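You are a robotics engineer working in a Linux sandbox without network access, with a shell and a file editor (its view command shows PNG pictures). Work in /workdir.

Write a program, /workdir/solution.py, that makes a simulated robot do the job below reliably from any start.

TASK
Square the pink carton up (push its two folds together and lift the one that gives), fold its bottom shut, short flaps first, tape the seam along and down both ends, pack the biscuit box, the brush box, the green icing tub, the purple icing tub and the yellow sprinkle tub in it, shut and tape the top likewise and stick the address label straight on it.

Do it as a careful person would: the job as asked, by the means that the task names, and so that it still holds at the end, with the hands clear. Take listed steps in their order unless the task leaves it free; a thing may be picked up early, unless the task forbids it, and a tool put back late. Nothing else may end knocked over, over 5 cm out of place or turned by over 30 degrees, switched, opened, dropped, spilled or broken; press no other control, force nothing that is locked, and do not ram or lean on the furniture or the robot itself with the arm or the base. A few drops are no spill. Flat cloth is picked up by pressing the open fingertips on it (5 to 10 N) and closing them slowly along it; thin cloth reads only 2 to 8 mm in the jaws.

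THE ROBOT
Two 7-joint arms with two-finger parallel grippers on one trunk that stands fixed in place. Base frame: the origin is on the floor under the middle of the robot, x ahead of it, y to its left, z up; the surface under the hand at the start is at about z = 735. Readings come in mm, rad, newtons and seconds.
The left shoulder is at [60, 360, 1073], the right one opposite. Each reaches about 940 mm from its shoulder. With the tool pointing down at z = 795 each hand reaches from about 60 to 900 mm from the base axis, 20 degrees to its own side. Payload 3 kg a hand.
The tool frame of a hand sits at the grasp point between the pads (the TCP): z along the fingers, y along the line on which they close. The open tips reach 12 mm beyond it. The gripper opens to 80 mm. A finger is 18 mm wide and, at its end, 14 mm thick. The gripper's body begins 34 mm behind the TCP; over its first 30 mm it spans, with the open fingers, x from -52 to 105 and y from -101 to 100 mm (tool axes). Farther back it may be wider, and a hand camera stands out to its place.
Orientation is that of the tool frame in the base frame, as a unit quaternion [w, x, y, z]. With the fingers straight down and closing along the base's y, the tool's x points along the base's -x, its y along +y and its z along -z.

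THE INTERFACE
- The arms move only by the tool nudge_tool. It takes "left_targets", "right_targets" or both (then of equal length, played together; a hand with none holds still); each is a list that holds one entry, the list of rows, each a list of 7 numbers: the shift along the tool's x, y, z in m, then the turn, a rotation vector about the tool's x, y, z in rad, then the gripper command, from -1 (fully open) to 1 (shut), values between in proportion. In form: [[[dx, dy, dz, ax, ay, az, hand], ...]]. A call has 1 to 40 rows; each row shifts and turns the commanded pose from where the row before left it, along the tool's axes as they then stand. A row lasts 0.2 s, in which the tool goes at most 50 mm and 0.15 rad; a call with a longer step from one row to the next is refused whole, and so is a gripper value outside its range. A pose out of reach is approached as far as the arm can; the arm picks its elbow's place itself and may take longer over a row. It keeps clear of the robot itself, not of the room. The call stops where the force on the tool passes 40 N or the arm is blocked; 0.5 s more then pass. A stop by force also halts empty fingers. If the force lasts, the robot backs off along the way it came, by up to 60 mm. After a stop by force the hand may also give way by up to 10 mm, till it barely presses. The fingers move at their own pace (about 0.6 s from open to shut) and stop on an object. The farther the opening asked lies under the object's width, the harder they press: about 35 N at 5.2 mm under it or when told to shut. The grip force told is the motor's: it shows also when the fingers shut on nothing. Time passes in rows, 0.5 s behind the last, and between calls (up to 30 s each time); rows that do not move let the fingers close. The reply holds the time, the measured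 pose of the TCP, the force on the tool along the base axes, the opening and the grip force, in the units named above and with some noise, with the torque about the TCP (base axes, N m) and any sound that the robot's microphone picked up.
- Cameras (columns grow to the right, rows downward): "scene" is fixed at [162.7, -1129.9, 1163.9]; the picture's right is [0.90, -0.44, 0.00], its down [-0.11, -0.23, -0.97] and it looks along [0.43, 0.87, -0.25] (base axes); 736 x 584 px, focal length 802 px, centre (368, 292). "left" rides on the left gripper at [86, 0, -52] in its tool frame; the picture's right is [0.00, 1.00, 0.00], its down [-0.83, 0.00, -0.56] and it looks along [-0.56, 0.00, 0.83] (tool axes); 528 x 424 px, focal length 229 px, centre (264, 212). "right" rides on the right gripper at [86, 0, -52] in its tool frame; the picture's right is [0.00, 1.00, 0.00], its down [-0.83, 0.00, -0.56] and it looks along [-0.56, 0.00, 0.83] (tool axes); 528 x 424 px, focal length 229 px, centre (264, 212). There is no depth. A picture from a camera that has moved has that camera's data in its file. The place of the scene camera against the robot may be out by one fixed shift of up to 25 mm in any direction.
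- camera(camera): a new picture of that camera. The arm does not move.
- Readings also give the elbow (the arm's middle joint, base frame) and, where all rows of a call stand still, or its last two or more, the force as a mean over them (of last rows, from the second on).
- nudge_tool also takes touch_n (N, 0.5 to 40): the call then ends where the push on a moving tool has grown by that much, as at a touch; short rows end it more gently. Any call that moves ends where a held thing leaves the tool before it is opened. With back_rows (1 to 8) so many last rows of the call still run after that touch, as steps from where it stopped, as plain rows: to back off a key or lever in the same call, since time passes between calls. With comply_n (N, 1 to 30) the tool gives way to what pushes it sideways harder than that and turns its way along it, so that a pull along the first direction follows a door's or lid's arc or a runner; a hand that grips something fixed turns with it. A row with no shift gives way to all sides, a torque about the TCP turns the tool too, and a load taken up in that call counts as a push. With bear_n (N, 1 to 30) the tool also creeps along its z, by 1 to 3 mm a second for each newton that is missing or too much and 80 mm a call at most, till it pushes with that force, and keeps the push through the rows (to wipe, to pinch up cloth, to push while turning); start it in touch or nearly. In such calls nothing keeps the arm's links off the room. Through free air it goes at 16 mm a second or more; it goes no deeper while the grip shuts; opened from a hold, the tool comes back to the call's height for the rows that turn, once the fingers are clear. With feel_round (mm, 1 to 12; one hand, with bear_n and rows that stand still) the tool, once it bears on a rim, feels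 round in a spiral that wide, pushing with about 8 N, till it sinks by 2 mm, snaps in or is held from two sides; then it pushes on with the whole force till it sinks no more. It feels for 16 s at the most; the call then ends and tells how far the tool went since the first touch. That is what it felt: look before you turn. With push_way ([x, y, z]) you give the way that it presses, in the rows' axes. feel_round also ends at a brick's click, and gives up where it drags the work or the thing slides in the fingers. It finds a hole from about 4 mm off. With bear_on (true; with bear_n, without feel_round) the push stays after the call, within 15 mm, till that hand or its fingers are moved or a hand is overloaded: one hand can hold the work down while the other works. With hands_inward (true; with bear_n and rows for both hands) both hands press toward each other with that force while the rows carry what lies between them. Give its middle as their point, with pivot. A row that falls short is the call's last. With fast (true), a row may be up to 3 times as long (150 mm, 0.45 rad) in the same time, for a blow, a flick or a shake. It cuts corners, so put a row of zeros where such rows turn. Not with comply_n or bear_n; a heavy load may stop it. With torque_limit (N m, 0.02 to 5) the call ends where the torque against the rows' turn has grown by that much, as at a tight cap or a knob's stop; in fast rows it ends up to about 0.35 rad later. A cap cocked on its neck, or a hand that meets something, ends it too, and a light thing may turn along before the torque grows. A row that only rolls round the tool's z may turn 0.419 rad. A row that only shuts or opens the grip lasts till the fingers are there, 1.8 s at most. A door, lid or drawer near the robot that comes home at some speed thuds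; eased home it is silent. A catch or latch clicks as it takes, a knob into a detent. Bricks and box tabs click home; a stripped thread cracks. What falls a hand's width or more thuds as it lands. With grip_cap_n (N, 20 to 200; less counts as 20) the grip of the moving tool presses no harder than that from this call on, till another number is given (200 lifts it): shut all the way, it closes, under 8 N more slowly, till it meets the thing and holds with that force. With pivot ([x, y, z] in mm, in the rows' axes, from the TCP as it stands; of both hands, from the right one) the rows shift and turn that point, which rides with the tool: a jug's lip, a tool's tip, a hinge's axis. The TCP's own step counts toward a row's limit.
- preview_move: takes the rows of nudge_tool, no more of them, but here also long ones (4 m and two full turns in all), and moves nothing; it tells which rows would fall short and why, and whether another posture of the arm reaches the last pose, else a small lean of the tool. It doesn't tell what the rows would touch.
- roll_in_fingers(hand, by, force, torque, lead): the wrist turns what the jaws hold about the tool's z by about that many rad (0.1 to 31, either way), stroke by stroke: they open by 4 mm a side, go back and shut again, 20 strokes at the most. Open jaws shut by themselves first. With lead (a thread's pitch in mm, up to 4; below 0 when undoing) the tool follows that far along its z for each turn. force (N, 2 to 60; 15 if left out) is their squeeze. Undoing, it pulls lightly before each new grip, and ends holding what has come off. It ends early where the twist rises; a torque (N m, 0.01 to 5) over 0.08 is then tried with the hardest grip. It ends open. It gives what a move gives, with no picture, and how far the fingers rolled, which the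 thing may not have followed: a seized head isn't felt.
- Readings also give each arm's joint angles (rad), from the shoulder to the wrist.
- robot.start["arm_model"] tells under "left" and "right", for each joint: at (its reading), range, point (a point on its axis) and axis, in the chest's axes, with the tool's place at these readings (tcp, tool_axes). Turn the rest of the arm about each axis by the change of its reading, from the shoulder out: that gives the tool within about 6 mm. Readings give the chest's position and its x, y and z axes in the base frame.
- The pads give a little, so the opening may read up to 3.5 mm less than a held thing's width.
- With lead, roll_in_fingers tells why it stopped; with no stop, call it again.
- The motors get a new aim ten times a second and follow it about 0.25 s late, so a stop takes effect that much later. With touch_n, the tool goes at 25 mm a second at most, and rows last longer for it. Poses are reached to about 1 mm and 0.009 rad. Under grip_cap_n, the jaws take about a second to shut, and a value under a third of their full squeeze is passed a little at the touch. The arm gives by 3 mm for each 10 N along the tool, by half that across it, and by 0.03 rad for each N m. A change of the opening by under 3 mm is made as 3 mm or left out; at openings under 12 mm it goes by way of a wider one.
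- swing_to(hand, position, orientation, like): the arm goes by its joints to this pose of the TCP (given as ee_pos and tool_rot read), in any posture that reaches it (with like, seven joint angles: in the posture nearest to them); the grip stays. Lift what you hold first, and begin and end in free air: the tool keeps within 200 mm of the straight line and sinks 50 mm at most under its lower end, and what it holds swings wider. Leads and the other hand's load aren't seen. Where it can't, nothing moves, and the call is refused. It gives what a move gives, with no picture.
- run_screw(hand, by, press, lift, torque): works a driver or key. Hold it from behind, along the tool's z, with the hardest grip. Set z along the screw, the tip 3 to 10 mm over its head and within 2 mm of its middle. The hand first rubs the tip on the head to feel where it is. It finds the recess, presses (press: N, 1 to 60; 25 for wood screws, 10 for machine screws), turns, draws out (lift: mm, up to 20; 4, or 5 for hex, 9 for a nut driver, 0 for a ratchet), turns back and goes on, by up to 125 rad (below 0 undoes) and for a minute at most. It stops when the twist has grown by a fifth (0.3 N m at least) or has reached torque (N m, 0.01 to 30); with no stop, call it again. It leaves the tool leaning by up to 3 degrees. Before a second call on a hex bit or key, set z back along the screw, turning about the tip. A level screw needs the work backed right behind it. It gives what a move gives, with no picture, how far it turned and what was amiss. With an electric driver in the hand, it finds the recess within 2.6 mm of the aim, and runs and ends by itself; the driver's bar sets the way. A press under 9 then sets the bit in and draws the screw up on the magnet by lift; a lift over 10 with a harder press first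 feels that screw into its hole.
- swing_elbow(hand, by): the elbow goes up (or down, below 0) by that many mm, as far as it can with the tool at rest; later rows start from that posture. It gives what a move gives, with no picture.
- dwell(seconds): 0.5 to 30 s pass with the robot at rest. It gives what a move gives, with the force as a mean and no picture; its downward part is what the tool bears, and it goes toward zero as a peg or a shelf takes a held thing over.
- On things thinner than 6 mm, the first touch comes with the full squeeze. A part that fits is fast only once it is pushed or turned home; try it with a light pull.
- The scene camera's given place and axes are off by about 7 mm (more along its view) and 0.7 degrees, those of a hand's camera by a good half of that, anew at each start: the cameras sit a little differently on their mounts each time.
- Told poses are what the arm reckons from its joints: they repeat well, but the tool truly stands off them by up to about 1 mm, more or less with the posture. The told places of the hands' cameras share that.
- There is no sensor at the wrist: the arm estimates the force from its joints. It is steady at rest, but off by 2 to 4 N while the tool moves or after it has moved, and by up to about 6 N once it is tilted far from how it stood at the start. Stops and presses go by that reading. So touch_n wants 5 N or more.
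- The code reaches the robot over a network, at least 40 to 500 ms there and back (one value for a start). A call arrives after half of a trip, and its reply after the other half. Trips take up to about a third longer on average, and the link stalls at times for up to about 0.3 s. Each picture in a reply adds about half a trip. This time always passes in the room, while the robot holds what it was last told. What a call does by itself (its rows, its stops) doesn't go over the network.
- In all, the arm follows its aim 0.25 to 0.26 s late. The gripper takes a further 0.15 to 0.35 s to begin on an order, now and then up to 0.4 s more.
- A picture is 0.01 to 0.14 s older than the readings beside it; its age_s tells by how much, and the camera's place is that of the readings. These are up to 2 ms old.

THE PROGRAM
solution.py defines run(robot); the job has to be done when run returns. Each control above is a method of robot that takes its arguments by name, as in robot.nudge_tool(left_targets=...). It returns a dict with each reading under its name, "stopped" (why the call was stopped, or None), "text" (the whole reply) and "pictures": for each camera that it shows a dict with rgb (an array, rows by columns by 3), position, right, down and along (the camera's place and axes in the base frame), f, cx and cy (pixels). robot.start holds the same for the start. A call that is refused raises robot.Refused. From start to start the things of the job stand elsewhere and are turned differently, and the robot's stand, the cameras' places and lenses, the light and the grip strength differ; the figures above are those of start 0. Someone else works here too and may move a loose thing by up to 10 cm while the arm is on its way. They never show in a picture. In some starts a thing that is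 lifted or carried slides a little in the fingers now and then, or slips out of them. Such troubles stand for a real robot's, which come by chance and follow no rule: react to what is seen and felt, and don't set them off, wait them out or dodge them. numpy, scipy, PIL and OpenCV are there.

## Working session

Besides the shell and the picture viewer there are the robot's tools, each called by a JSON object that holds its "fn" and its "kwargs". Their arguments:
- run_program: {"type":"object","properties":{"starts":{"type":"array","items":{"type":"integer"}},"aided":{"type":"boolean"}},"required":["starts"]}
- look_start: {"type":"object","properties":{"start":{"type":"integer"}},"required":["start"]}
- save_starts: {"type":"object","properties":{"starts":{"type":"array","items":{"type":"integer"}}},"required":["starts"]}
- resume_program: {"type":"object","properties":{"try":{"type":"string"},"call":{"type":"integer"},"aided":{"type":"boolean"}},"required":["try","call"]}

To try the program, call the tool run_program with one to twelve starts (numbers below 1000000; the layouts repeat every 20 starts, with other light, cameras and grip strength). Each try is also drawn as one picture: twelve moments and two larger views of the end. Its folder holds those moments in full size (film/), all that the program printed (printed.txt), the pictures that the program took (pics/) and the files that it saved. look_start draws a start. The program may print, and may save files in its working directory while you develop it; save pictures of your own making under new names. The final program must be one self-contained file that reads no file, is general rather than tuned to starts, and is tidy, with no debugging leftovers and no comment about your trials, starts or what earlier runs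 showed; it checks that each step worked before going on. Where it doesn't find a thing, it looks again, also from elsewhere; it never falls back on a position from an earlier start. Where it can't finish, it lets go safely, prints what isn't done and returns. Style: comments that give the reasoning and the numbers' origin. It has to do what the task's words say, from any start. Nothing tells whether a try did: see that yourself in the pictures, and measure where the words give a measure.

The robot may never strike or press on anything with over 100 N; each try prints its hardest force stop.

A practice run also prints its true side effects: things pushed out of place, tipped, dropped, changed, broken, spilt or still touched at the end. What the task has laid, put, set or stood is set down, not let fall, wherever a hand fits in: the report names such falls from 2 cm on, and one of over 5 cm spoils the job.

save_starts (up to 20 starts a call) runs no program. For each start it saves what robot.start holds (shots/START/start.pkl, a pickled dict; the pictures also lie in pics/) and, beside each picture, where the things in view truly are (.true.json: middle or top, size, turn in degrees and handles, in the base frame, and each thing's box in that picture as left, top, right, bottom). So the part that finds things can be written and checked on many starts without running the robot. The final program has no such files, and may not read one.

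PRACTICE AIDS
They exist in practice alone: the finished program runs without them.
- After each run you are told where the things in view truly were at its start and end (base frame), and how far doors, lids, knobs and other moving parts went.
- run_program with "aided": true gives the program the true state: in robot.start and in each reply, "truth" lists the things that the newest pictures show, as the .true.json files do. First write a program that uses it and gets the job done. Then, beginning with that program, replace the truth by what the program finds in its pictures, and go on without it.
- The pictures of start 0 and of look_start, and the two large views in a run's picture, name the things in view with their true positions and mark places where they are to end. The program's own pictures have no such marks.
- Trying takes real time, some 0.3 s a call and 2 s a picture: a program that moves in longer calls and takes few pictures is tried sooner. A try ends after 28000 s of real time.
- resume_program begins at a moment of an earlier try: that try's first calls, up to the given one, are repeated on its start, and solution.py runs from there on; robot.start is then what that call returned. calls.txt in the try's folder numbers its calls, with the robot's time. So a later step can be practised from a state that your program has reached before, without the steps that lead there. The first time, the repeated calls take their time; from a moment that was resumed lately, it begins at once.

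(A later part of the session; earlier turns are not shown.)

```bash
cd /workdir; ls; ls src dev; wc -l src/*; cat dev/b.sh
```

```text
__pycache__
dev
pics
runs
shots
solution.py
src
start0
v
dev:
b.sh
col.py
data.py
dip.py
dip2.py
e1.py
e10.py
e11.py
e12.py
e13.py
e14.py
e15.py
e16.py
e17.py
e18.py
e2.py
e20.py
e21.py
e22.py
e23.py
e24.py
e25.py
e26.py
e27.py
e28.py
e29.py
e3.py
e30.py
e31.py
e32.py
e33.py
e34.py
e4.py
e5.py
e6.py
e7.py
e8.py
e9.py
fake.py
flap0.py
gun0.py
kin.py
kin2.py
last.sh
lay.py
lib0.py
maps.py
model0.py
mont.py
move0.py
off.py
off2.py
old
old_e_stand.py
pic.sh
plan0.py
rect.py
scan1.py
stand0.py
t1.py
t2.py
t3.py
t4.py
t5.py
t6.py
tp.py
tr.sh
truths.py
undef.py
v1.py
v10.py
v2.py
v3.py
v4.py
v5.py
v6.py
v7.py
v8.py
v9.py
vis.py
w1.py
w10.py
w2.py
w3.py
w4.py
w5.py
w6.py
w7.py
w8.py
w9.py
world.py

src:
a_base.py
b_arm.py
c_things.py
c_vision.py
d_eyes.py
e_stand.py
f_flaps.py
g_carry.py
h_tape.py
i_pack.py
j_label.py
k_main.py
z_dev.py
  100 src/a_base.py
  355 src/b_arm.py
   75 src/c_things.py
  278 src/c_vision.py
  194 src/d_eyes.py
  109 src/e_stand.py
  137 src/f_flaps.py
  126 src/g_carry.py
  222 src/h_tape.py
  166 src/i_pack.py
  117 src/j_label.py
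   61 src/k_main.py
  105 src/z_dev.py
 2045 total
#!/bin/bash
# b.sh final | b.sh [experiment]
cd /workdir
if [ "$1" = final ]; then cat src/[a-y]_*.py > solution.py; else cat src/[a-z]_*.py ${1:+dev/$1.py} > solution.py; fi
python3 -m py_compile solution.py
```

```bash
cd /workdir; cat src/a_base.py src/b_arm.py
```

```text
import re
from collections import Counter, namedtuple
from contextlib import suppress
from functools import partial

import cv2
import numpy as np
from scipy.spatial.transform import Rotation

X, Y, Z = np.eye(3)
DOWN = np.diag([-1.0, 1.0, -1.0])      # tool axes with the fingers straight down
HANDS = ('left', 'right')
CAMERAS = ('scene', *HANDS)


class Trouble(Exception):
    """A step has not gone as meant; whoever catches this looks again before going on."""


# ---------------------------------------------------------------- geometry
# Lengths are mm and angles degrees. A pose is (position, matrix of axes); a way is a list of poses.

def vec(*v):
    return np.array(v, float)


def unit(v):
    return np.asarray(v, float) / np.linalg.norm(v)


def sind(a):
    return np.sin(np.radians(a))


def cosd(a):
    return np.cos(np.radians(a))


def heading(v):
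    return np.degrees(np.arctan2(v[1], v[0]))


def wrap(angle, period=360):
    return (angle + period / 2) % period - period / 2


def rot(axis, angle):
    return Rotation.from_rotvec(unit(axis) * np.radians(angle)).as_matrix()


def frame(z, x):
    """Axes with this z, and with their x as near to the given one as can be."""
    z = unit(z)
    x = unit(x - z * np.dot(x, z))
    return np.column_stack([x, np.cross(z, x), z])


def shifted(pose, by):
    return pose[0] + by, pose[1]


def slid(pose, slide):
    """The pose for a hand whose load has slid between the pads: along the tool's x and z, and about its y."""
    return pose[0] + pose[1] @ vec(slide[0], 0, slide[1]), pose[1] @ rot(Y, slide[2])


def steps_between(a, b, step, turn):
    """How many steps of at most `step` mm and `turn` rad lead from one pose to the other."""
    angle = Rotation.from_matrix(a[1].T @ b[1]).magnitude()
    return int(max(1, np.ceil(max(np.linalg.norm(b[0] - a[0]) / step, angle / turn) - 1e-6)))


def between(a, b, n):
    spin = Rotation.from_matrix(a[1].T @ b[1]).as_rotvec()
    return [(a[0] + (b[0] - a[0]) * k, a[1] @ Rotation.from_rotvec(spin * k).as_matrix())
            for k in np.arange(1, n + 1) / n]


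def filled(ways, step, turn):
    """The hands' ways (of equal length) with poses put in between, still in step with each other."""
    out = {hand: [way[0]] for hand, way in ways.items()}
    for k in range(1, len(next(iter(ways.values())))):
        n = max(steps_between(way[k - 1], way[k], step, turn) for way in ways.values())
        for hand, way in ways.items():
            out[hand] += between(way[k - 1], way[k], n)
    return out


def part(ways, start, stop=None):
    return {hand: way[start:stop] for hand, way in ways.items()}


def joined(stages):
    return {hand: [pose for ways in stages.values() for pose in ways[hand]] for hand in HANDS}


def paired(moments):
    """A list of (left pose, right pose) as the two hands' ways."""
    return {hand: [m[i] for m in moments] for i, hand in enumerate(HANDS)}


# ---------------------------------------------------------------- the arms

class Arm:
    """One arm's kinematics from robot.start['arm_model'], for many postures at once."""

    LINK_RADII = vec(65, 70, 60, 58, 36, 50, 55)       # upper arm, elbow, then along the forearm
    # Balls (x, y, z, radius; tool axes) that wrap the wrist, the gripper's body, its camera and the fingers.
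    HAND = np.array([[0, 0, -240, 46], [0, 0, -207, 52], [0, 0, -160, 46], [0, 0, -115, 44]]
                    + [[0, y, -110, 28] for y in (-62, 62)] + [[0, y, -66, 33] for y in (-72, -36, 0, 36, 72)]
                    + [[86, 0, -52, 20], [55, 0, -78, 12], [-36, 0, -66, 18]] + [[0, y, -5, 18] for y in (-45, 45)], float)
    WRIST, GRIPPER, FINGERS, LOAD = 7, 11, 21, 23      # where each part begins among the balls of the whole arm

    def __init__(self, model, chest, side):
        self.side = side
        self.zero, self.limits = np.array(model['at']), np.array(model['range'])
        self.points, self.axes = np.array(model['point']) + chest, np.array([unit(a) for a in model['axis']])
        self.tcp, self.tool = np.array(model['tcp']) + chest, np.array(model['tool_axes']).T
        self.cross = np.array([np.cross(np.eye(3), a) for a in self.axes])
        self.load = np.zeros((0, 4))                   # balls round what the hand holds

    def forward(self, q):
        d = (q - self.zero)[:, :, None, None]
        turns = np.eye(3) + np.sin(d) * self.cross + (1 - np.cos(d)) * (self.cross @ self.cross)
        R, t = np.tile(np.eye(3), (len(q), 1, 1)), np.zeros((len(q), 3))
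        points, axes = np.empty((len(q), 7, 3)), np.empty((len(q), 7, 3))
        for i in range(7):
            points[:, i], axes[:, i] = R @ self.points[i] + t, R @ self.axes[i]
            R = R @ turns[:, i]
            t = points[:, i] - R @ self.points[i]
        return R @ self.tcp + t, R @ self.tool, points, axes

    def inverse(self, pose, q, rounds=3):
        """Damped least-motion steps toward the pose, as the robot takes them; also the error left."""
        for k in range(rounds + 1):
            p, R, points, axes = self.forward(q)
            e = np.hstack([(pose[0] - p) / 300, Rotation.from_matrix(pose[1] @ R.transpose(0, 2, 1)).as_rotvec()])
            error = np.abs(e).max(1)
            if k == rounds or error.max() < 2e-3:
                return q, error
            J = np.concatenate([np.cross(axes, p[:, None] - points) / 300, axes], 2)
            dq = (J @ np.linalg.solve(J.transpose(0, 2, 1) @ J + 1e-3 * np.eye(6), e[..., None]))[..., 0]
            q = np.clip(q + dq * np.minimum(1, 0.4 / (np.abs(dq).max(1, keepdims=True) + 1e-9)), *self.limits.T)

    def postures(self, pose, now):
        """Distinct postures that reach the pose, from seeds near the present one and spread widely."""
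        rng = np.random.default_rng(0)
        q = rng.uniform([-1.0, -0.6, -1.0, 1.2, -2.3, -0.3, -3.4], [1.4, 1.0, 1.0, 2.8, 2.3, 2.8, 1.9], (90, 7))
        q[0], q[1:20] = now, now + rng.normal(0, 0.3, (19, 7))
        q, error = self.inverse(pose, np.clip(q, *self.limits.T), 40)
        kept = []
        for one in q[error < 3e-3]:
            if all(np.abs(one - other).max() > 0.12 for other in kept):
                kept.append(one)
        return np.array(kept).reshape(-1, 7)

    def follow(self, q, way):
        track = []
        for pose in way:
            q, error = self.inverse(pose, q)
            track.append((q, error))
        return map(np.array, zip(*track))

    def balls(self, q):
        """Balls (x, y, z, radius) round the links, the hand and the load."""
        p, R, points, axes = self.forward(q.reshape(-1, 7))
        elbow, wrist, beam = points[:, 3], points[:, 4], -self.side * 80 * axes[:, 5]
        forearm = 384 * np.sign(np.sum(axes[:, 4] * (wrist - elbow), 1, keepdims=True)) * axes[:, 4]
        links = np.stack([(points[:, 1] + 2 * points[:, 2]) / 3, elbow, wrist - 0.8 * forearm, wrist - 0.55 * forearm,
                          wrist - 0.28 * forearm + beam, wrist + beam, wrist], 1)
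        carried = np.vstack([self.HAND, self.load])
        middles = np.concatenate([links, p[:, None] + carried[:, :3] @ R.transpose(0, 2, 1)], 1)
        radii = np.broadcast_to(np.r_[self.LINK_RADII, carried[:, 3]][:, None], (*middles.shape[:2], 1))
        return np.concatenate([middles, radii], 2).reshape(*q.shape[:-1], -1, 4)


def gap_between(a, b, grippers=False):
    """Least gap between two arms' balls. Grippers and loads may be left out against each other: they are placed on purpose."""
    a, b = a[..., :, None, :], b[..., None, :, :]
    gaps = np.linalg.norm(a[..., :3] - b[..., :3], axis=-1) - a[..., 3] - b[..., 3]
    if not grippers:
        gaps[..., Arm.GRIPPER:, Arm.GRIPPER:] = np.inf
    return gaps.min((-1, -2))


def gap_to_blocks(balls, blocks):
    """Least gap to blocks that stand on the work top: (x, y, yaw, half length, half width, top, corner radius)."""
    x, y, z, r = np.moveaxis(balls, -1, 0)
    gaps = np.full(x.shape, 500.0)
    for bx, by, yaw, length, width, top, corner in blocks:
        along, across = (x - bx) * cosd(yaw) + (y - by) * sind(yaw), (y - by) * cosd(yaw) - (x - bx) * sind(yaw)
        along, across = np.abs(along) - length + corner, np.abs(across) - width + corner
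        aside = np.hypot(np.maximum(along, 0), np.maximum(across, 0)) + np.minimum(np.maximum(along, across), 0) - corner
        inside = np.minimum(np.maximum(aside, z - top), 0)
        gaps = np.minimum(gaps, np.hypot(np.maximum(aside, 0), np.maximum(z - top, 0)) + inside)
    return (gaps - r).min(-1)


def hand_balls(way, opening):
    """Small balls over fingers, body, camera, back plate and wrist, at each pose of the way."""
    shape = np.array([[0, side * (opening / 2 + y), z, 9] for side in (1, -1) for y, z in ((6, 4), (9, -10), (14, -25))]
                     + [[x, y, z, r] for wide, z, r in ((14, -40, 6), (22, -70, 10), (18, -95, 10)) for x in (wide, -wide)
                        for y in np.linspace(r - 101, 101 - r, 11)]
                     + [[92, 0, -61, 21], [55, 0, -78, 10]] + [[-48, y, z, 5] for y in (14, -14) for z in (-55, -84)]
                     + Arm.HAND[Arm.HAND[:, 2] < -100].tolist())
    return np.vstack([np.c_[p + shape[:, :3] @ R.T, shape[:, 3]] for p, R in way])


def gap_to_room(balls, blocks):
    """Least gap to the wall on the left, to the trunk and, for the links, to what stands on the work top."""
    x, y, z, r = np.moveaxis(balls, -1, 0)
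    return np.min([(np.minimum(535 - y, np.hypot(x + 20, y) - 150) - r).min(-1), (z - r - TABLE)[..., :Arm.WRIST].min(-1),
                   gap_to_blocks(balls[..., :Arm.WRIST, :], blocks)], 0)


def plan(arms, now, ways, blocks, stay=(), alone=False):
    """Postures to begin the ways in, best first, as (score, {hand: joint angles}).

    The robot keeps its posture along rows, so the start has to suit the whole way. The score is the
    least of: room to the joints' limits in rad, gaps in 100 mm, and a penalty for poses out of reach.
    Hands in `stay` keep the posture they have; with `alone` the other arm will be out of the way.
    """
    ways, found = filled(ways, 40, 0.15), {}
    for hand, arm in arms.items():
        if hand not in ways:
            found[hand] = now[hand][None], np.ones(1), np.zeros(1), arm.balls(now[hand][None])[None]
            continue
        q = now[hand][None] if hand in stay else arm.postures(ways[hand][0], now[hand])
        if not len(q):
            return []
        track, error = arm.follow(q, ways[hand])
        balls = arm.balls(track)
        room = np.minimum(track - arm.limits[:, 0], arm.limits[:, 1] - track).min((0, 2))
        score = np.min([room - 10 * np.maximum(error.max(0) - 0.01, 0), gap_to_room(balls, blocks).min(0) / 100,
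                        (balls[:, :, 1, 2].min(0) - 1050) / 300], 0)
        # A short swing, a smooth track and an upright elbow are liked.
        cost = (0.02 * np.linalg.norm(q - now[hand], axis=1) + 0.03 * np.abs(track[:, :, [0, 2]]).mean((0, 2))
                + 0.1 * np.abs(np.diff(track, axis=0, append=track[-1:])).max((0, 2)))
        best = np.argsort(cost - np.minimum(score, 0.35))[:12]
        found[hand] = q[best], score[best], cost[best], balls[::2, best]
    (ql, sl, cl, bl), (qr, sr, cr, br) = found['left'], found['right']
    apart = 1 if alone else gap_between(bl[:, :, None], br[:, None]).min(0) / 100
    scores = np.array(np.broadcast_arrays(sl[:, None], sr, apart))
    score = scores.min(0)
    merit = np.minimum(score, 0.3) + 0.5 * np.minimum(scores, 0.35).sum(0) - cl[:, None] - cr
    order = zip(*np.unravel_index(np.argsort(-merit, axis=None), merit.shape))
    return [(score[i, j], {'left': ql[i], 'right': qr[j]}) for i, j in order]


Hold = namedtuple('Hold', 'name place grip')       # a thing, where it stood, and the hand's pose that took it there
HOME = {'left': (vec(480, 300, 1140), DOWN), 'right': (vec(480, -300, 1140), DOWN)}     # with a view of the work
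PARK = {'left': (vec(580, 420, 1200), DOWN), 'right': (vec(580, -420, 1200), DOWN)}     # out of the other's way


def other(hand):
    return HANDS[hand == 'left']


class Bot:
    """The robot, moved by poses in the base frame, and what it knows of the work."""

    def __init__(self, robot):
        self.robot, self.reading, self.heard = robot, dict(robot.start), Counter()
        chest = np.array(robot.start['chest position'])
        self.arms = {hand: Arm(robot.start['arm_model'][hand], chest, side) for hand, side in zip(HANDS, (1, -1))}
        self.aim = {hand: self.pose(hand) for hand in HANDS}
        self.opening = {hand: 80 for hand in HANDS}
        self.mounts, self.casts, self.lessons = {camera: np.zeros(6) for camera in CAMERAS}, {}, 0
        self.tube = self.box = self.edge = None        # the carton lying or standing; the work top's near edge
        self.places, self.blocks = {}, {}              # what stands about, by name: (x, y, yaw) and the room it takes
        self.held, self.packed = {}, []                # a Hold by hand; what has gone into or onto the carton
        self.gun_place = None                          # where the tape gun is to be put back, while it is away

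    def get(self, hand, what):
        return np.array(self.reading[f'{hand}_{what}'], float)

    def pose(self, hand):
        w, x, y, z = self.get(hand, 'tool_rot')
        return self.get(hand, 'ee_pos'), Rotation.from_quat([x, y, z, w]).as_matrix()

    def call(self, control, **arguments):
        try:
            reply = getattr(self.robot, control)(**arguments)
        except self.robot.Refused as refusal:
            raise Trouble(f'{control} refused: {refusal}')
        self.reading.update(reply)
        for sounds in re.findall(r'heard: (.*)', reply['text']):
            self.heard.update(sounds.split(', '))
        return reply

    def go(self, ways, step=40, turn=0.13, still=0, jaws=None, **options):
        """Follows the ways by rows of at most `step` mm and `turn` rad, then rests for `still` rows.

        Returns True where a touch that was asked for ended the move; any other stop is a Trouble.
        """
        ways = filled({hand: [self.aim[hand], *way] for hand, way in ways.items()}, step, turn)
        rows = {}
        for hand, way in ways.items():
            way += way[-1:] * still
            if jaws is not None:
                self.opening[hand] = jaws
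            rows[hand] = [[*map(float, R.T @ (q - p) / 1000), *map(float, Rotation.from_matrix(R.T @ Q).as_rotvec()),
                           float(1 - self.opening[hand] / 40)] for (p, R), (q, Q) in zip(way, way[1:])]
        for i in range(0, len(rows[hand]), 40):
            reply = self.call('nudge_tool', **{f'{hand}_targets': [rows[hand][i:i + 40]] for hand in ways}, **options)
            if reply['stopped'] or 'out of reach' in reply['text']:
                self.aim.update({hand: self.pose(hand) for hand in ways})
                if reply['stopped'] and 'touch_n' in options:
                    return True
                raise Trouble(reply['stopped'] or 'a pose was out of reach')
        self.aim.update({hand: way[-1] for hand, way in ways.items()})
        return False

    def move(self, hand, *way, **how):
        return self.go({hand: way}, **how)

    def shift(self, hand, by, **how):
        return self.move(hand, shifted(self.aim[hand], by), **how)

    def jaws(self, hand, opening, still=4, **options):
        self.move(hand, self.aim[hand], jaws=opening, still=still, **options)

    def take(self, hand, name, width, balls):
        """Shuts the jaws on a thing; lets go again unless they read about its width. `balls` wrap it, in tool axes."""
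        opening = self.opening[hand]
        self.jaws(hand, 0)
        if not self.grips(hand, width):
            self.jaws(hand, opening)
            raise Trouble(f'the {name} is not between the fingers')
        self.held[hand], self.arms[hand].load = Hold(name, self.places[name], self.aim[hand]), balls
        del self.blocks[name]

    def grips(self, hand, width):
        return -5 < self.get(hand, 'grip_width') - width < 3           # the pads give by up to 3.5 mm

    def let_go(self, hand, opening):
        self.jaws(hand, opening)
        self.held.pop(hand, None)
        self.arms[hand].load = np.zeros((0, 4))

    def drag(self, hand, start, end):
        """Slides a flat thing under the two fingertips, which press on it with some 10 N."""
        self.move(hand, shifted(start, 20 * Z))
        if not self.move(hand, shifted(start, -6 * Z), step=4, touch_n=7):
            raise Trouble('the fingertips meet nothing')
        down = (self.aim[hand][0][2] - start[0][2] - 3.5) * Z
        self.move(hand, shifted(start, down), shifted(end, down), step=5, turn=0.03, still=2)
        self.move(hand, shifted(end, 200 * Z))

    def dwell(self, seconds):
        self.call('dwell', seconds=seconds)

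    def clutter(self, *but):
        return [block for name, blocks in self.blocks.items() if name not in ('carton', *but) for block in blocks]

    def options(self, ways, **how):
        return plan(self.arms, {hand: self.get(hand, 'joint angles') for hand in HANDS}, ways, self.clutter(), **how)

    def score(self, ways, **how):
        options = self.options(ways, **how)
        return options[0][0] if options else -9

    def ready(self, ways, jaws=None, stay=(), alone=False):
        """Swings to the first poses of the ways, in postures that suit the whole of them."""
        options = self.options(ways, stay=stay, alone=alone)
        if not options:
            raise Trouble('no posture reaches the place')
        movers = [hand for hand in ways if hand not in stay]
        if jaws is not None and any(self.opening[hand] != jaws for hand in movers):
            self.go({hand: [self.aim[hand]] for hand in movers}, jaws=jaws)
        refused = []
        for _, posture in options[:1] + options:           # after a refusal the way is roundabout, first to the same posture
            waiting = list(movers)
            if len(refused) > 12 or any((hand, tuple(posture[hand])) in refused[1:] for hand in movers):
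                continue
            while waiting:
                (_, route), hand = max(((self.route(hand, ways[hand][0], posture[hand], bool(refused)), hand)
                                        for hand in waiting), key=lambda r: r[0][0])
                if not all(self.swing(hand, *leg) for leg in route):
                    refused.append((hand, tuple(posture[hand])))
                    break
                waiting.remove(hand)
            else:
                return
        raise Trouble('the arms find no way to their places')

    def route(self, hand, pose, posture, roundabout):
        """Swings, as (pose, posture), that end there and brush nothing; also their least gap.

        A swing goes evenly by the joints. Where that is not clear, it is made higher up or by way of the rest pose.
        """
        arm, now = self.arms[hand], self.get(hand, 'joint angles')
        neighbour = self.arms[other(hand)].balls(self.get(other(hand), 'joint angles'))
        blocks = self.clutter() + self.blocks.get('carton', [])

        def leg(pose, near):
            return pose, arm.inverse(pose, near[None], 20)[0][0]

        def gap(route):
            stops = [now] + [q for _, q in route]
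            gaps = [25]
            for a, b in zip(stops, stops[1:]):
                track = np.linspace(a, b, 16)[1:-1]
                balls, heights = arm.balls(track), arm.forward(np.vstack([a, b, track]))[0][:, 2]
                gaps += [gap_to_blocks(balls, blocks).min(), gap_between(balls, neighbour, True).min(),
                         gap_to_room(balls, blocks).min() + 15, heights[2:].min() - heights[:2].min() + 60]
            return min(gaps)

        goal, rest = (pose, posture), leg(HOME[hand], arm.zero)
        up, over = leg(shifted(self.aim[hand], 110 * Z), now), leg(shifted(pose, 110 * Z), posture)
        routes = [[rest, goal], [rest, over, goal], [up, rest, goal], [up, rest, over, goal]]
        routes += [] if roundabout else [[goal], [over, goal], [up, goal], [up, over, goal]]
        return max(((gap(route), route) for route in routes), key=lambda r: r[0] - 2 * len(r[1]))

    def swing(self, hand, pose, posture):
        x, y, z, w = map(float, Rotation.from_matrix(pose[1]).as_quat())
        try:
            reply = self.call('swing_to', hand=hand, position=pose[0].tolist(), orientation=[w, x, y, z],
                              like=posture.tolist())
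        except Trouble:
            return False
        self.aim[hand] = self.pose(hand)
        if reply['stopped']:
            raise Trouble(reply['stopped'])
        return True

    def part_arms(self):
        """Where the arms are too close for a swing, steps one hand at a time the way that frees them most."""
        def gaps(hand, by):
            arm, blocks = self.arms[hand], self.clutter() + self.blocks.get('carton', [])
            q, error = arm.inverse(shifted(self.aim[hand], by), self.get(hand, 'joint angles')[None], 10)
            balls, neighbour = arm.balls(q[0]), self.arms[other(hand)].balls(self.get(other(hand), 'joint angles'))
            return gap_between(balls, neighbour, True), min(gap_to_blocks(balls, blocks), gap_to_room(balls, blocks), 20) - 1e3 * error[0]

        def merit(hand, by):
            (apart, room), (_, before) = gaps(hand, by), gaps(hand, 0 * by)
            return apart + 2 * min(room - before, 0)

        steps = [(hand, 30 * unit(by)) for hand in HANDS for by in (X, -X, Y, -Y, Z, X + Z, Z - X, Y + Z, Z - Y)]
        for _ in range(8):
            if gaps('left', 0 * Z)[0] < 35:
                with suppress(Trouble):
                    self.shift(*max(steps, key=lambda step: merit(*step)), step=10)

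    def rest(self, places, *hands):
        """Swings the hands to their places of rest, HOME or PARK."""
        away = [hand for hand in hands or HANDS if steps_between(self.aim[hand], places[hand], 5, 0.1) > 1]
        if away:
            self.ready({hand: [places[hand]] for hand in away})

    def home(self, *hands):
        self.rest(HOME, *hands)

    def park(self, *hands):
        self.rest(PARK, *hands)
```

```bash
cd /workdir; cat src/c_things.py src/c_vision.py
```

```text
# ---------------------------------------------------------------- the things' shapes

TABLE = 735                      # height of the work top
LENGTH, WIDTH, WALL = 210, 150, 101      # the carton between its creases
FLAP, CARD = 75, 3
END = LENGTH / 2 + CARD          # from the carton's middle to the outside of an end wall
SIDES = ('left', 'right', 'far', 'near')   # the standing carton's flaps, as the robot sees them
# Length, width, height and colour of the goods, in the order of packing.
GOODS = {'green icing tub': (48, 48, 36, 'green'), 'purple icing tub': (48, 48, 36, 'purple'),
         'yellow sprinkle tub': (48, 48, 36, 'yellow'), 'biscuit box': (105, 52, 34, 'cream'),
         'brush box': (140, 34, 20, 'blue')}
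LABEL_LENGTH, LABEL_WIDTH, FEEDER_TOP = 114, 76, TABLE + 75
TIP = 12.4                       # a fingertip's reach beyond the TCP; it is 18 wide


class Tube:
    """The carton lying on its front wall, flat or opened to the angle `theta`.

    `fold` is the middle of its left fold, `u` points to the right one and `v` toward the top flaps.
    """

    def __init__(self, x, y, yaw, theta):
        self.fold, self.yaw, self.theta = vec(x, y, TABLE), yaw, theta
        self.u = vec(cosd(yaw), sind(yaw), 0)
        self.v = np.cross(Z, self.u)

    def numbers(self):
        return vec(*self.fold[:2], self.yaw, self.theta)

    def blocks(self):
        reach = LENGTH + WIDTH * cosd(self.theta)
        return [(*(self.fold + reach / 2 * self.u)[:2], self.yaw, max(reach, LENGTH) / 2 + CARD, WALL / 2 + FLAP,
                 TABLE + 2 * CARD + WIDTH * sind(self.theta), 0)]


class Box:
    """The standing carton.

    `rim` is the middle between the upper long creases, `s` points along the seam to the left and `f`
    across it, away from the robot. `skew` is how far the end walls are turned from square, and `flaps`
    tells how far each upper flap is folded in (0 upright, 90 shut), by the way it lies from the middle.
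    """

    def __init__(self, x, y, yaw, upright, skew=0.0, flaps=(0, 0, 0, 0)):
        self.upright, self.skew, self.flaps = upright, skew, dict(zip(SIDES, flaps))
        self.rim = vec(x, y, TABLE + WALL + (CARD if upright else FLAP + 0.5))
        self.yaw = wrap(yaw - 90, 180) + 90
        self.s = vec(cosd(self.yaw), sind(self.yaw), 0)
        self.f = np.cross(self.s, Z)
        self.top = self.rim + CARD * Z

    def numbers(self):
        return vec(*self.rim[:2], self.yaw, self.skew, *self.flaps.values())

    def foot(self, height):
        return vec(*self.rim[:2], TABLE + height)

    def blocks(self):
        def out(*sides):
            return max(CARD, *(-FLAP * sind(self.flaps[side]) for side in sides))

        top = self.rim[2] + max(CARD, *(FLAP * cosd(self.flaps[side]) + CARD for side in SIDES))
        return [(*self.rim[:2], self.yaw, LENGTH / 2 + out('left', 'right'), WIDTH / 2 + CARD, top, 0),
                (*self.rim[:2], self.yaw, END, WIDTH / 2 + out('far', 'near'), top, 0)]


def tip_pose(point, R, edge):
    """The pose that puts a fingertip's edge (+1: the one on the camera's side) on a point."""
    return point - R @ vec(9 * edge, 0, TIP), R


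def leaning(out, lean):
    """Fingers down, the hand leaning by this much toward `out`, with its camera on that side."""
    return frame(-Z * cosd(lean) - out * sind(lean), out)


# ---------------------------------------------------------------- pictures

# Hue, how far it may stray, least and most saturation, and least brightness against the grey work top.
COLOURS = {'pink': (343, 15, 0.11, 0.62, 0.12), 'red': (3, 8, 0.42, 1, 0.2), 'orange': (30, 11, 0.42, 1, 0.25),
           'yellow': (48, 8, 0.42, 1, 0.4), 'green': (109, 25, 0.25, 1, 0.25), 'blue': (218, 15, 0.28, 1, 0.3),
           'purple': (273, 20, 0.22, 1, 0.25), 'cream': (45, 17, 0.09, 0.5, 0.3), 'white': (0, 180, 0, 0.1, 1.25)}


def grid(xs, ys, z):
    x, y = np.meshgrid(xs, ys)
    return np.stack([x, y, np.full(x.shape, z)], -1)


def sample(image, at, outside=0):
    at = np.clip(at, -9999, 9999).astype(np.float32)
    return cv2.remap(image, at[..., 0], at[..., 1], cv2.INTER_LINEAR, borderValue=outside)


class View:
    """A picture, white-balanced on the work top, with the parts known that the robot itself hides.

    `mount` is how far the camera sits off its told place: a shift in mm and a turn in degrees, in its own axes.
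    """

    def __init__(self, camera, picture, mount, balls, cast):
        self.camera, self.mount = camera, mount
        self.eye, self.axes = np.array(picture['position']), np.array([picture[k] for k in ('right', 'down', 'along')]).T
        self.f, self.centre = picture['f'], vec(picture['cx'], picture['cy']) - 0.5
        rgb = np.asarray(picture['rgb'], np.float32)
        self.clear = np.ones(rgb.shape[:2], np.float32)
        self.clear[int(self.centre[1] + 0.78 * self.f):] = 0           # the gripper's body, in a hand's picture
        for at, depth, radius in zip(*self.project(balls[:, :3]), balls[:, 3]):
            # A ball off the axis is drawn out by the wide lens.
            wide = self.f * radius / max(depth, radius) * np.hypot(1, np.linalg.norm(at - self.centre) / self.f / 1.4)
            if depth > radius and np.abs(at).max() < 2000:
                cv2.circle(self.clear, tuple(map(int, at)), int(wide + 3), 0, -1)
        at = self.project(grid(np.arange(380, 760, 6), np.arange(-450, 450, 6), TABLE))[0]
        top = sample(rgb, at)[sample(self.clear, at) > 0.99]
        top = top[(top.min(1) > 45) & (top.max(1) < 250)]
        if cast is None:                               # a camera keeps its tint; only its exposure changes
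            cast = np.median(top[np.ptp(top, axis=1) < 0.22 * top.max(1)], 0)
        greys = (top / cast)[np.ptp(top / cast, axis=1) < 0.07 * (top / cast).max(1)]
        self.cast = cast * (np.median(greys) if len(greys) > 200 else 1)
        self.burnt = 255 / self.cast.max()             # white is clipped, and has to stay white
        self.rgb = np.minimum(rgb / self.cast, self.burnt).astype(np.float32)
        self.hsv = cv2.cvtColor(cv2.GaussianBlur(self.rgb, (0, 0), 0.7), cv2.COLOR_RGB2HSV)
        self.masks = {}

    def project(self, points, mount=None):
        mount = self.mount if mount is None else mount
        local = ((points - self.eye) @ self.axes - mount[:3]) @ Rotation.from_rotvec(np.radians(mount[3:])).as_matrix()
        return self.centre + self.f * local[..., :2] / np.maximum(local[..., 2:], 5), local[..., 2]

    def mask(self, colour):
        if colour not in self.masks:
            hue, stray, least, most, bright = COLOURS[colour]
            h, s, v = np.moveaxis(self.hsv, -1, 0)
            found = (np.abs(wrap(h - hue)) <= stray) & (s >= least) & (s <= most) & (v > min(bright, 0.92 * self.burnt))
            if colour == 'cream':                          # in strong light it fades to white
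                found |= (s < least) & (v > min(1.4, 0.95 * self.burnt))
            # Closing covers the print on things.
            self.masks[colour] = cv2.morphologyEx(found.astype(np.float32), cv2.MORPH_CLOSE, np.ones((5, 5)))
        return self.masks[colour]

    def share(self, colour, points):
        """How many of the points can be seen, and which share of those has the colour."""
        at = self.project(points.reshape(1, -1, 3))[0]
        seen = sample(self.clear, at) > 0.99
        return seen.sum(), sample(self.mask(colour), at)[seen].sum() / max(seen.sum(), 1)

    def draw(self, solids):
        """What convex solids cover of the picture; also their vertices' pixels and depths, and which make their hulls."""
        corners, depth = self.project(np.vstack(solids))
        corners = np.clip(corners, -3000, 3000).astype(np.float32)
        covered, hulls, first = np.zeros_like(self.clear), [], 0
        for solid in solids:
            hulls.append(first + cv2.convexHull(corners[first:first + len(solid)], returnPoints=False)[:, 0])
            cv2.fillConvexPoly(covered, np.rint(corners[hulls[-1]] * 16).astype(np.int32), 1, shift=4)
            first += len(solid)
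        return covered, corners, depth, hulls

    def outline(self, solids, gap):
        """Points on the solids' outline: the two vertices that each lies between, how far along, and the normal."""
        (covered, corners, depth, hulls), edges = self.draw(solids), []
        for hull in hulls:
            for i, j in zip(hull, np.roll(hull, -1)):
                run = corners[j] - corners[i]
                length = np.linalg.norm(run)
                if length > 1 and min(depth[i], depth[j]) > 20:
                    n = int(np.clip(length / 5, 1, 40))
                    edges += [(i, j, (k + 0.5) / n, run[1] / length, -run[0] / length) for k in range(n)]
        edges = np.array(edges).reshape(-1, 5)
        at = self.project(on_edges(solids, edges))[0][:, None] + edges[:, None, 3:] * vec(-gap, 0, 2.5, gap + 2)[:, None]
        if len(edges):
            keep = (sample(covered, at)[:, 2:].max(1) < 0.5) & (sample(self.clear, at).min(1) > 0.99)
            edges, at = edges[keep], at[keep]
        return edges, at[:, 1]

    def edges(self, colour, at, normals, reach):
        """How far along each normal the colour ends, in pixels; nan where it does not within `reach`."""
        wide = max(3, reach // 2)
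        steps = np.arange(-reach - wide + 0.5, reach + wide)
        sums = np.cumsum(sample(self.mask(colour), at[:, None] + normals[:, None] * steps[:, None]), 1)
        sums = np.c_[np.zeros(len(at)), sums]
        fall = (2 * sums[:, wide:-wide] - sums[:, :-2 * wide] - sums[:, 2 * wide:]) / wide
        best = np.argmax(fall - 0.2 * np.abs(np.linspace(-1, 1, 2 * reach + 1)), 1)
        found = best - reach
        # Blur is even-handed in the pixels' values, so the fine place is where half of their change is made.
        # Hue counts for more than brightness there, since shadows lie along edges.
        profile = sample(self.rgb, at[:, None] + normals[:, None] * (found[:, None] + np.arange(-3.5, 4))[..., None])
        profile -= profile[:, -2:].mean(1, keepdims=True)
        change = profile[:, :2].mean(1, keepdims=True)
        tint = change - 0.9 * change.mean(2, keepdims=True)
        fine = np.clip(np.sum(profile * tint, 2) / (np.sum(change * tint, 2) + 1e-6), 0, 1)[:, 1:-1].sum(1) - 3
        return np.where(fall[np.arange(len(at)), best] > 0.5, found + fine, np.nan)


def on_edges(solids, edges):
    corners, k = np.vstack(solids), edges[:, 2:3]
    return corners[edges[:, 0].astype(int)] * (1 - k) + corners[edges[:, 1].astype(int)] * k


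def fit(views, shape, guess, doubt, reach=12, loose=None):
    """Moves a shape till its outline lies on the edges of its colour in all views.

    `shape(numbers, eye)` gives {colour: convex solids}; `doubt` is how far off each guessed number may be.
    `loose` tells the same of camera mounts that are to be fitted along. Returns the numbers, the share of
    the visible outline that was met, and how many points that is.
    """
    loose, n = loose or {}, len(guess)
    mounts = {view.camera: view.mount for view in views if view.camera in loose}
    prior = np.concatenate([guess, *mounts.values()]).astype(float)
    doubt = np.concatenate([doubt, *(loose[camera] for camera in mounts)])
    x = prior.copy()

    def places(x, marks):
        """Where the outline's points lie along their normals, in pixels."""
        out = []
        for view, colour, edges in marks:
            mount = x[n:].reshape(-1, 6)[list(mounts).index(view.camera)] if view.camera in mounts else None
            out.append(np.sum(view.project(on_edges(shape(x[:n], view.eye)[colour], edges), mount)[0] * edges[:, 3:], 1))
        return np.concatenate(out)

    for span in [r for r in (30, 30, 20, 20, 12, 12, 7, 4, 3) if r <= reach]:
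        marks, offsets = [], []
        for view in views:
            for colour, solids in shape(x[:n], view.eye).items():
                edges, at = view.outline(solids, min(span, 6))
                if len(edges):
                    marks.append((view, colour, edges))
                    offsets.append(view.edges(colour, at, edges[:, 3:], span))
        if not marks:
            return x[:n], 0, 0
        offsets, here = np.concatenate(offsets), places(x, marks)
        found = np.isfinite(offsets)
        slopes = np.array([(places(x + 0.01 * step, marks) - here) / 0.01 for step in np.eye(len(x))]).T[found]
        move = np.zeros(len(x))
        for scale in span * vec(1, 0.5, 0.25, 0.25):
            # Neighbouring points share their errors, so each counts as if it were good to 2 pixels only.
            weights = 0.25 / (1 + ((offsets[found] - slopes @ move) / scale) ** 2) ** 2
            move = np.linalg.solve(slopes.T * weights @ slopes + np.diag(doubt ** -2),
                                   slopes.T * weights @ offsets[found] + (prior - x) / doubt ** 2)
        x += move
        for k, mount in enumerate(mounts.values()):
            mount[:] = x[n + 6 * k:n + 6 * k + 6]
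    met = np.sum(np.abs(offsets[found] - slopes @ move) < 2)
    return x[:n], met / len(offsets), met


def grope(views, shape, guess, spans):
    """Shifts each number in turn, by up to its span at a time, so that the shape covers most pink and least else."""
    worth = [view.clear * (view.mask('pink') - 0.5) for view in views]

    def merit(numbers):
        covers = sum(np.vdot(view.draw(shape(numbers, view.eye)['pink'])[0], pixels) for view, pixels in zip(views, worth))
        return covers - 200 * np.sum(np.abs(numbers - guess) / (spans + 1e-6))

    numbers = np.array(guess, float)
    for scale in (1, 1, 0.5, 0.25):
        for step in np.diag(spans)[spans > 0]:
            tries = numbers + scale * np.linspace(-1, 1, 7)[:, None] * step
            tries[:, 4:] = np.clip(tries[:, 4:], -80, 92)          # where flaps can be
            numbers = max(tries, key=merit)
    return numbers


def search(views, colour, z, length, width, yaws, count=3):
    """The likeliest (x, y, yaw) for a patch of this colour and size at this height, with none of it round about."""
    cell = max(3, width // 16)
    xs, ys = np.arange(180, 960, cell), np.arange(-640, 640, cell)
    votes, voters = 0, 0.5
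    for view in views:
        at = view.project(grid(xs, ys, z))[0]
        seen = sample(view.clear, at)
        votes, voters = votes + seen * sample(view.mask(colour), at), voters + seen
    patch, scores = (votes / voters).astype(np.float32), []
    steps = np.arange(-(length // cell), length // cell + 1) * cell * 1.0
    for yaw in yaws:
        along, across, _ = np.moveaxis(np.abs(grid(steps, steps, 0) @ rot(Z, yaw)), -1, 0)
        beyond = np.maximum(along - length / 2, across - width / 2)
        inside, around = beyond < 0, (beyond > 0) & (beyond < 6 * cell)
        scores.append(cv2.filter2D(patch, -1, inside / inside.sum() - around / around.sum()))
    scores, places = np.array(scores), []
    for _ in range(count):
        k, i, j = np.unravel_index(scores.argmax(), scores.shape)
        if scores[k, i, j] > 0.12:
            places.append(vec(xs[j], ys[i], yaws[k]))
        scores[:, max(i - 10, 0):i + 11, max(j - 10, 0):j + 11] = 0
    return places


# ---------------------------------------------------------------- shapes, as convex solids

def cuboid(place, length, width, low, high, ahead=0, aside=0):
    corners = [(ahead + i * length / 2, aside + j * width / 2, z) for i in (-1, 1) for j in (-1, 1) for z in (low, high)]
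    return np.array(corners) @ rot(Z, place[2]).T + vec(*place[:2], TABLE)


def cylinder(place, radius, low, high, ahead=0, aside=0):
    ring = [(ahead + radius * cosd(a), aside + radius * sind(a), z) for a in range(0, 360, 10) for z in (low, high)]
    return np.array(ring) @ rot(Z, place[2]).T + vec(*place[:2], TABLE)


def carton_faces(middle, along, across, axis, skew, ends, eye):
    """The faces of the carton's walls and flaps that are turned to the eye; the cut edges are not pink.

    `ends` gives, for the end that `axis` points to and for the other, the flaps' angles in the order of SIDES.
    The small allowances are measured from pictures: walls overlap at the corners, and slots part the flaps.
    """
    slant = across * cosd(skew) + along * sind(skew)
    walls = [(side * LENGTH / 2 * along, side * (along * cosd(skew) - across * sind(skew)), slant, WIDTH / 2, 48.7)
             for side in (1, -1)] + [(side * WIDTH / 2 * slant, side * across, along, LENGTH / 2, 52) for side in (1, -1)]
    faces = []

    def add(crease, run, half, normal):
        crease = crease + np.sign((eye - crease) @ normal) * normal
        faces.append(np.array([crease - half, crease + half, crease + half + run, crease - half + run]))

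    for k, (at, out, way, half, hinge) in enumerate(walls):
        at = middle + at + CARD / 2 * out
        add(at - 52 * axis, 104 * axis, (half + 2.5) * way, out)
        for up, angles in zip((axis, -axis), ends):
            run, normal = up * cosd(angles[k]) - out * sind(angles[k]), out * cosd(angles[k]) + up * sind(angles[k])
            add(at + hinge * up + out - normal, FLAP * run, (half - 1.8) * way, normal)
    return {'pink': faces}


def tube_shape(numbers, eye):
    tube = Tube(*numbers)
    middle = tube.fold + (LENGTH + WIDTH * cosd(tube.theta)) / 2 * tube.u + (CARD + WIDTH / 2 * sind(tube.theta)) * Z
    return carton_faces(middle, tube.u, Z, tube.v, 90 - tube.theta, np.zeros((2, 4)), eye)


def box_shape(upright):
    def shape(numbers, eye):
        box = Box(*numbers[:3], upright)
        return carton_faces(box.rim - (53.2 if upright else 51.1) * Z, box.s, box.f, Z, numbers[3], (numbers[4:], [90 * upright] * 4), eye)

    return shape


def goods_shape(name):
    length, width, height, colour = GOODS[name]
    if length == width:
        return lambda place, eye: {colour: [cylinder(place, 23.8, 0, 34.2)]}
    return lambda place, eye: {colour: [cuboid(place, length, width, 0, height)]}


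def gun_shape(place, eye):
    """The handle, the hub and the roll of the lying tape gun."""
    return {'red': [cuboid(place, 128, 20.7, 15.3, 43.4, 6.5), cylinder(place, 35, 53, 53.7, 130.5, 27.2)],
            'orange': [cylinder(place, 53.2, 5, 54.2, 130.5, 27.2)]}


def label_shape(height):
    return lambda place, eye: {'white': [cuboid(place, LABEL_LENGTH, LABEL_WIDTH, height - TABLE, height - TABLE)]}
```

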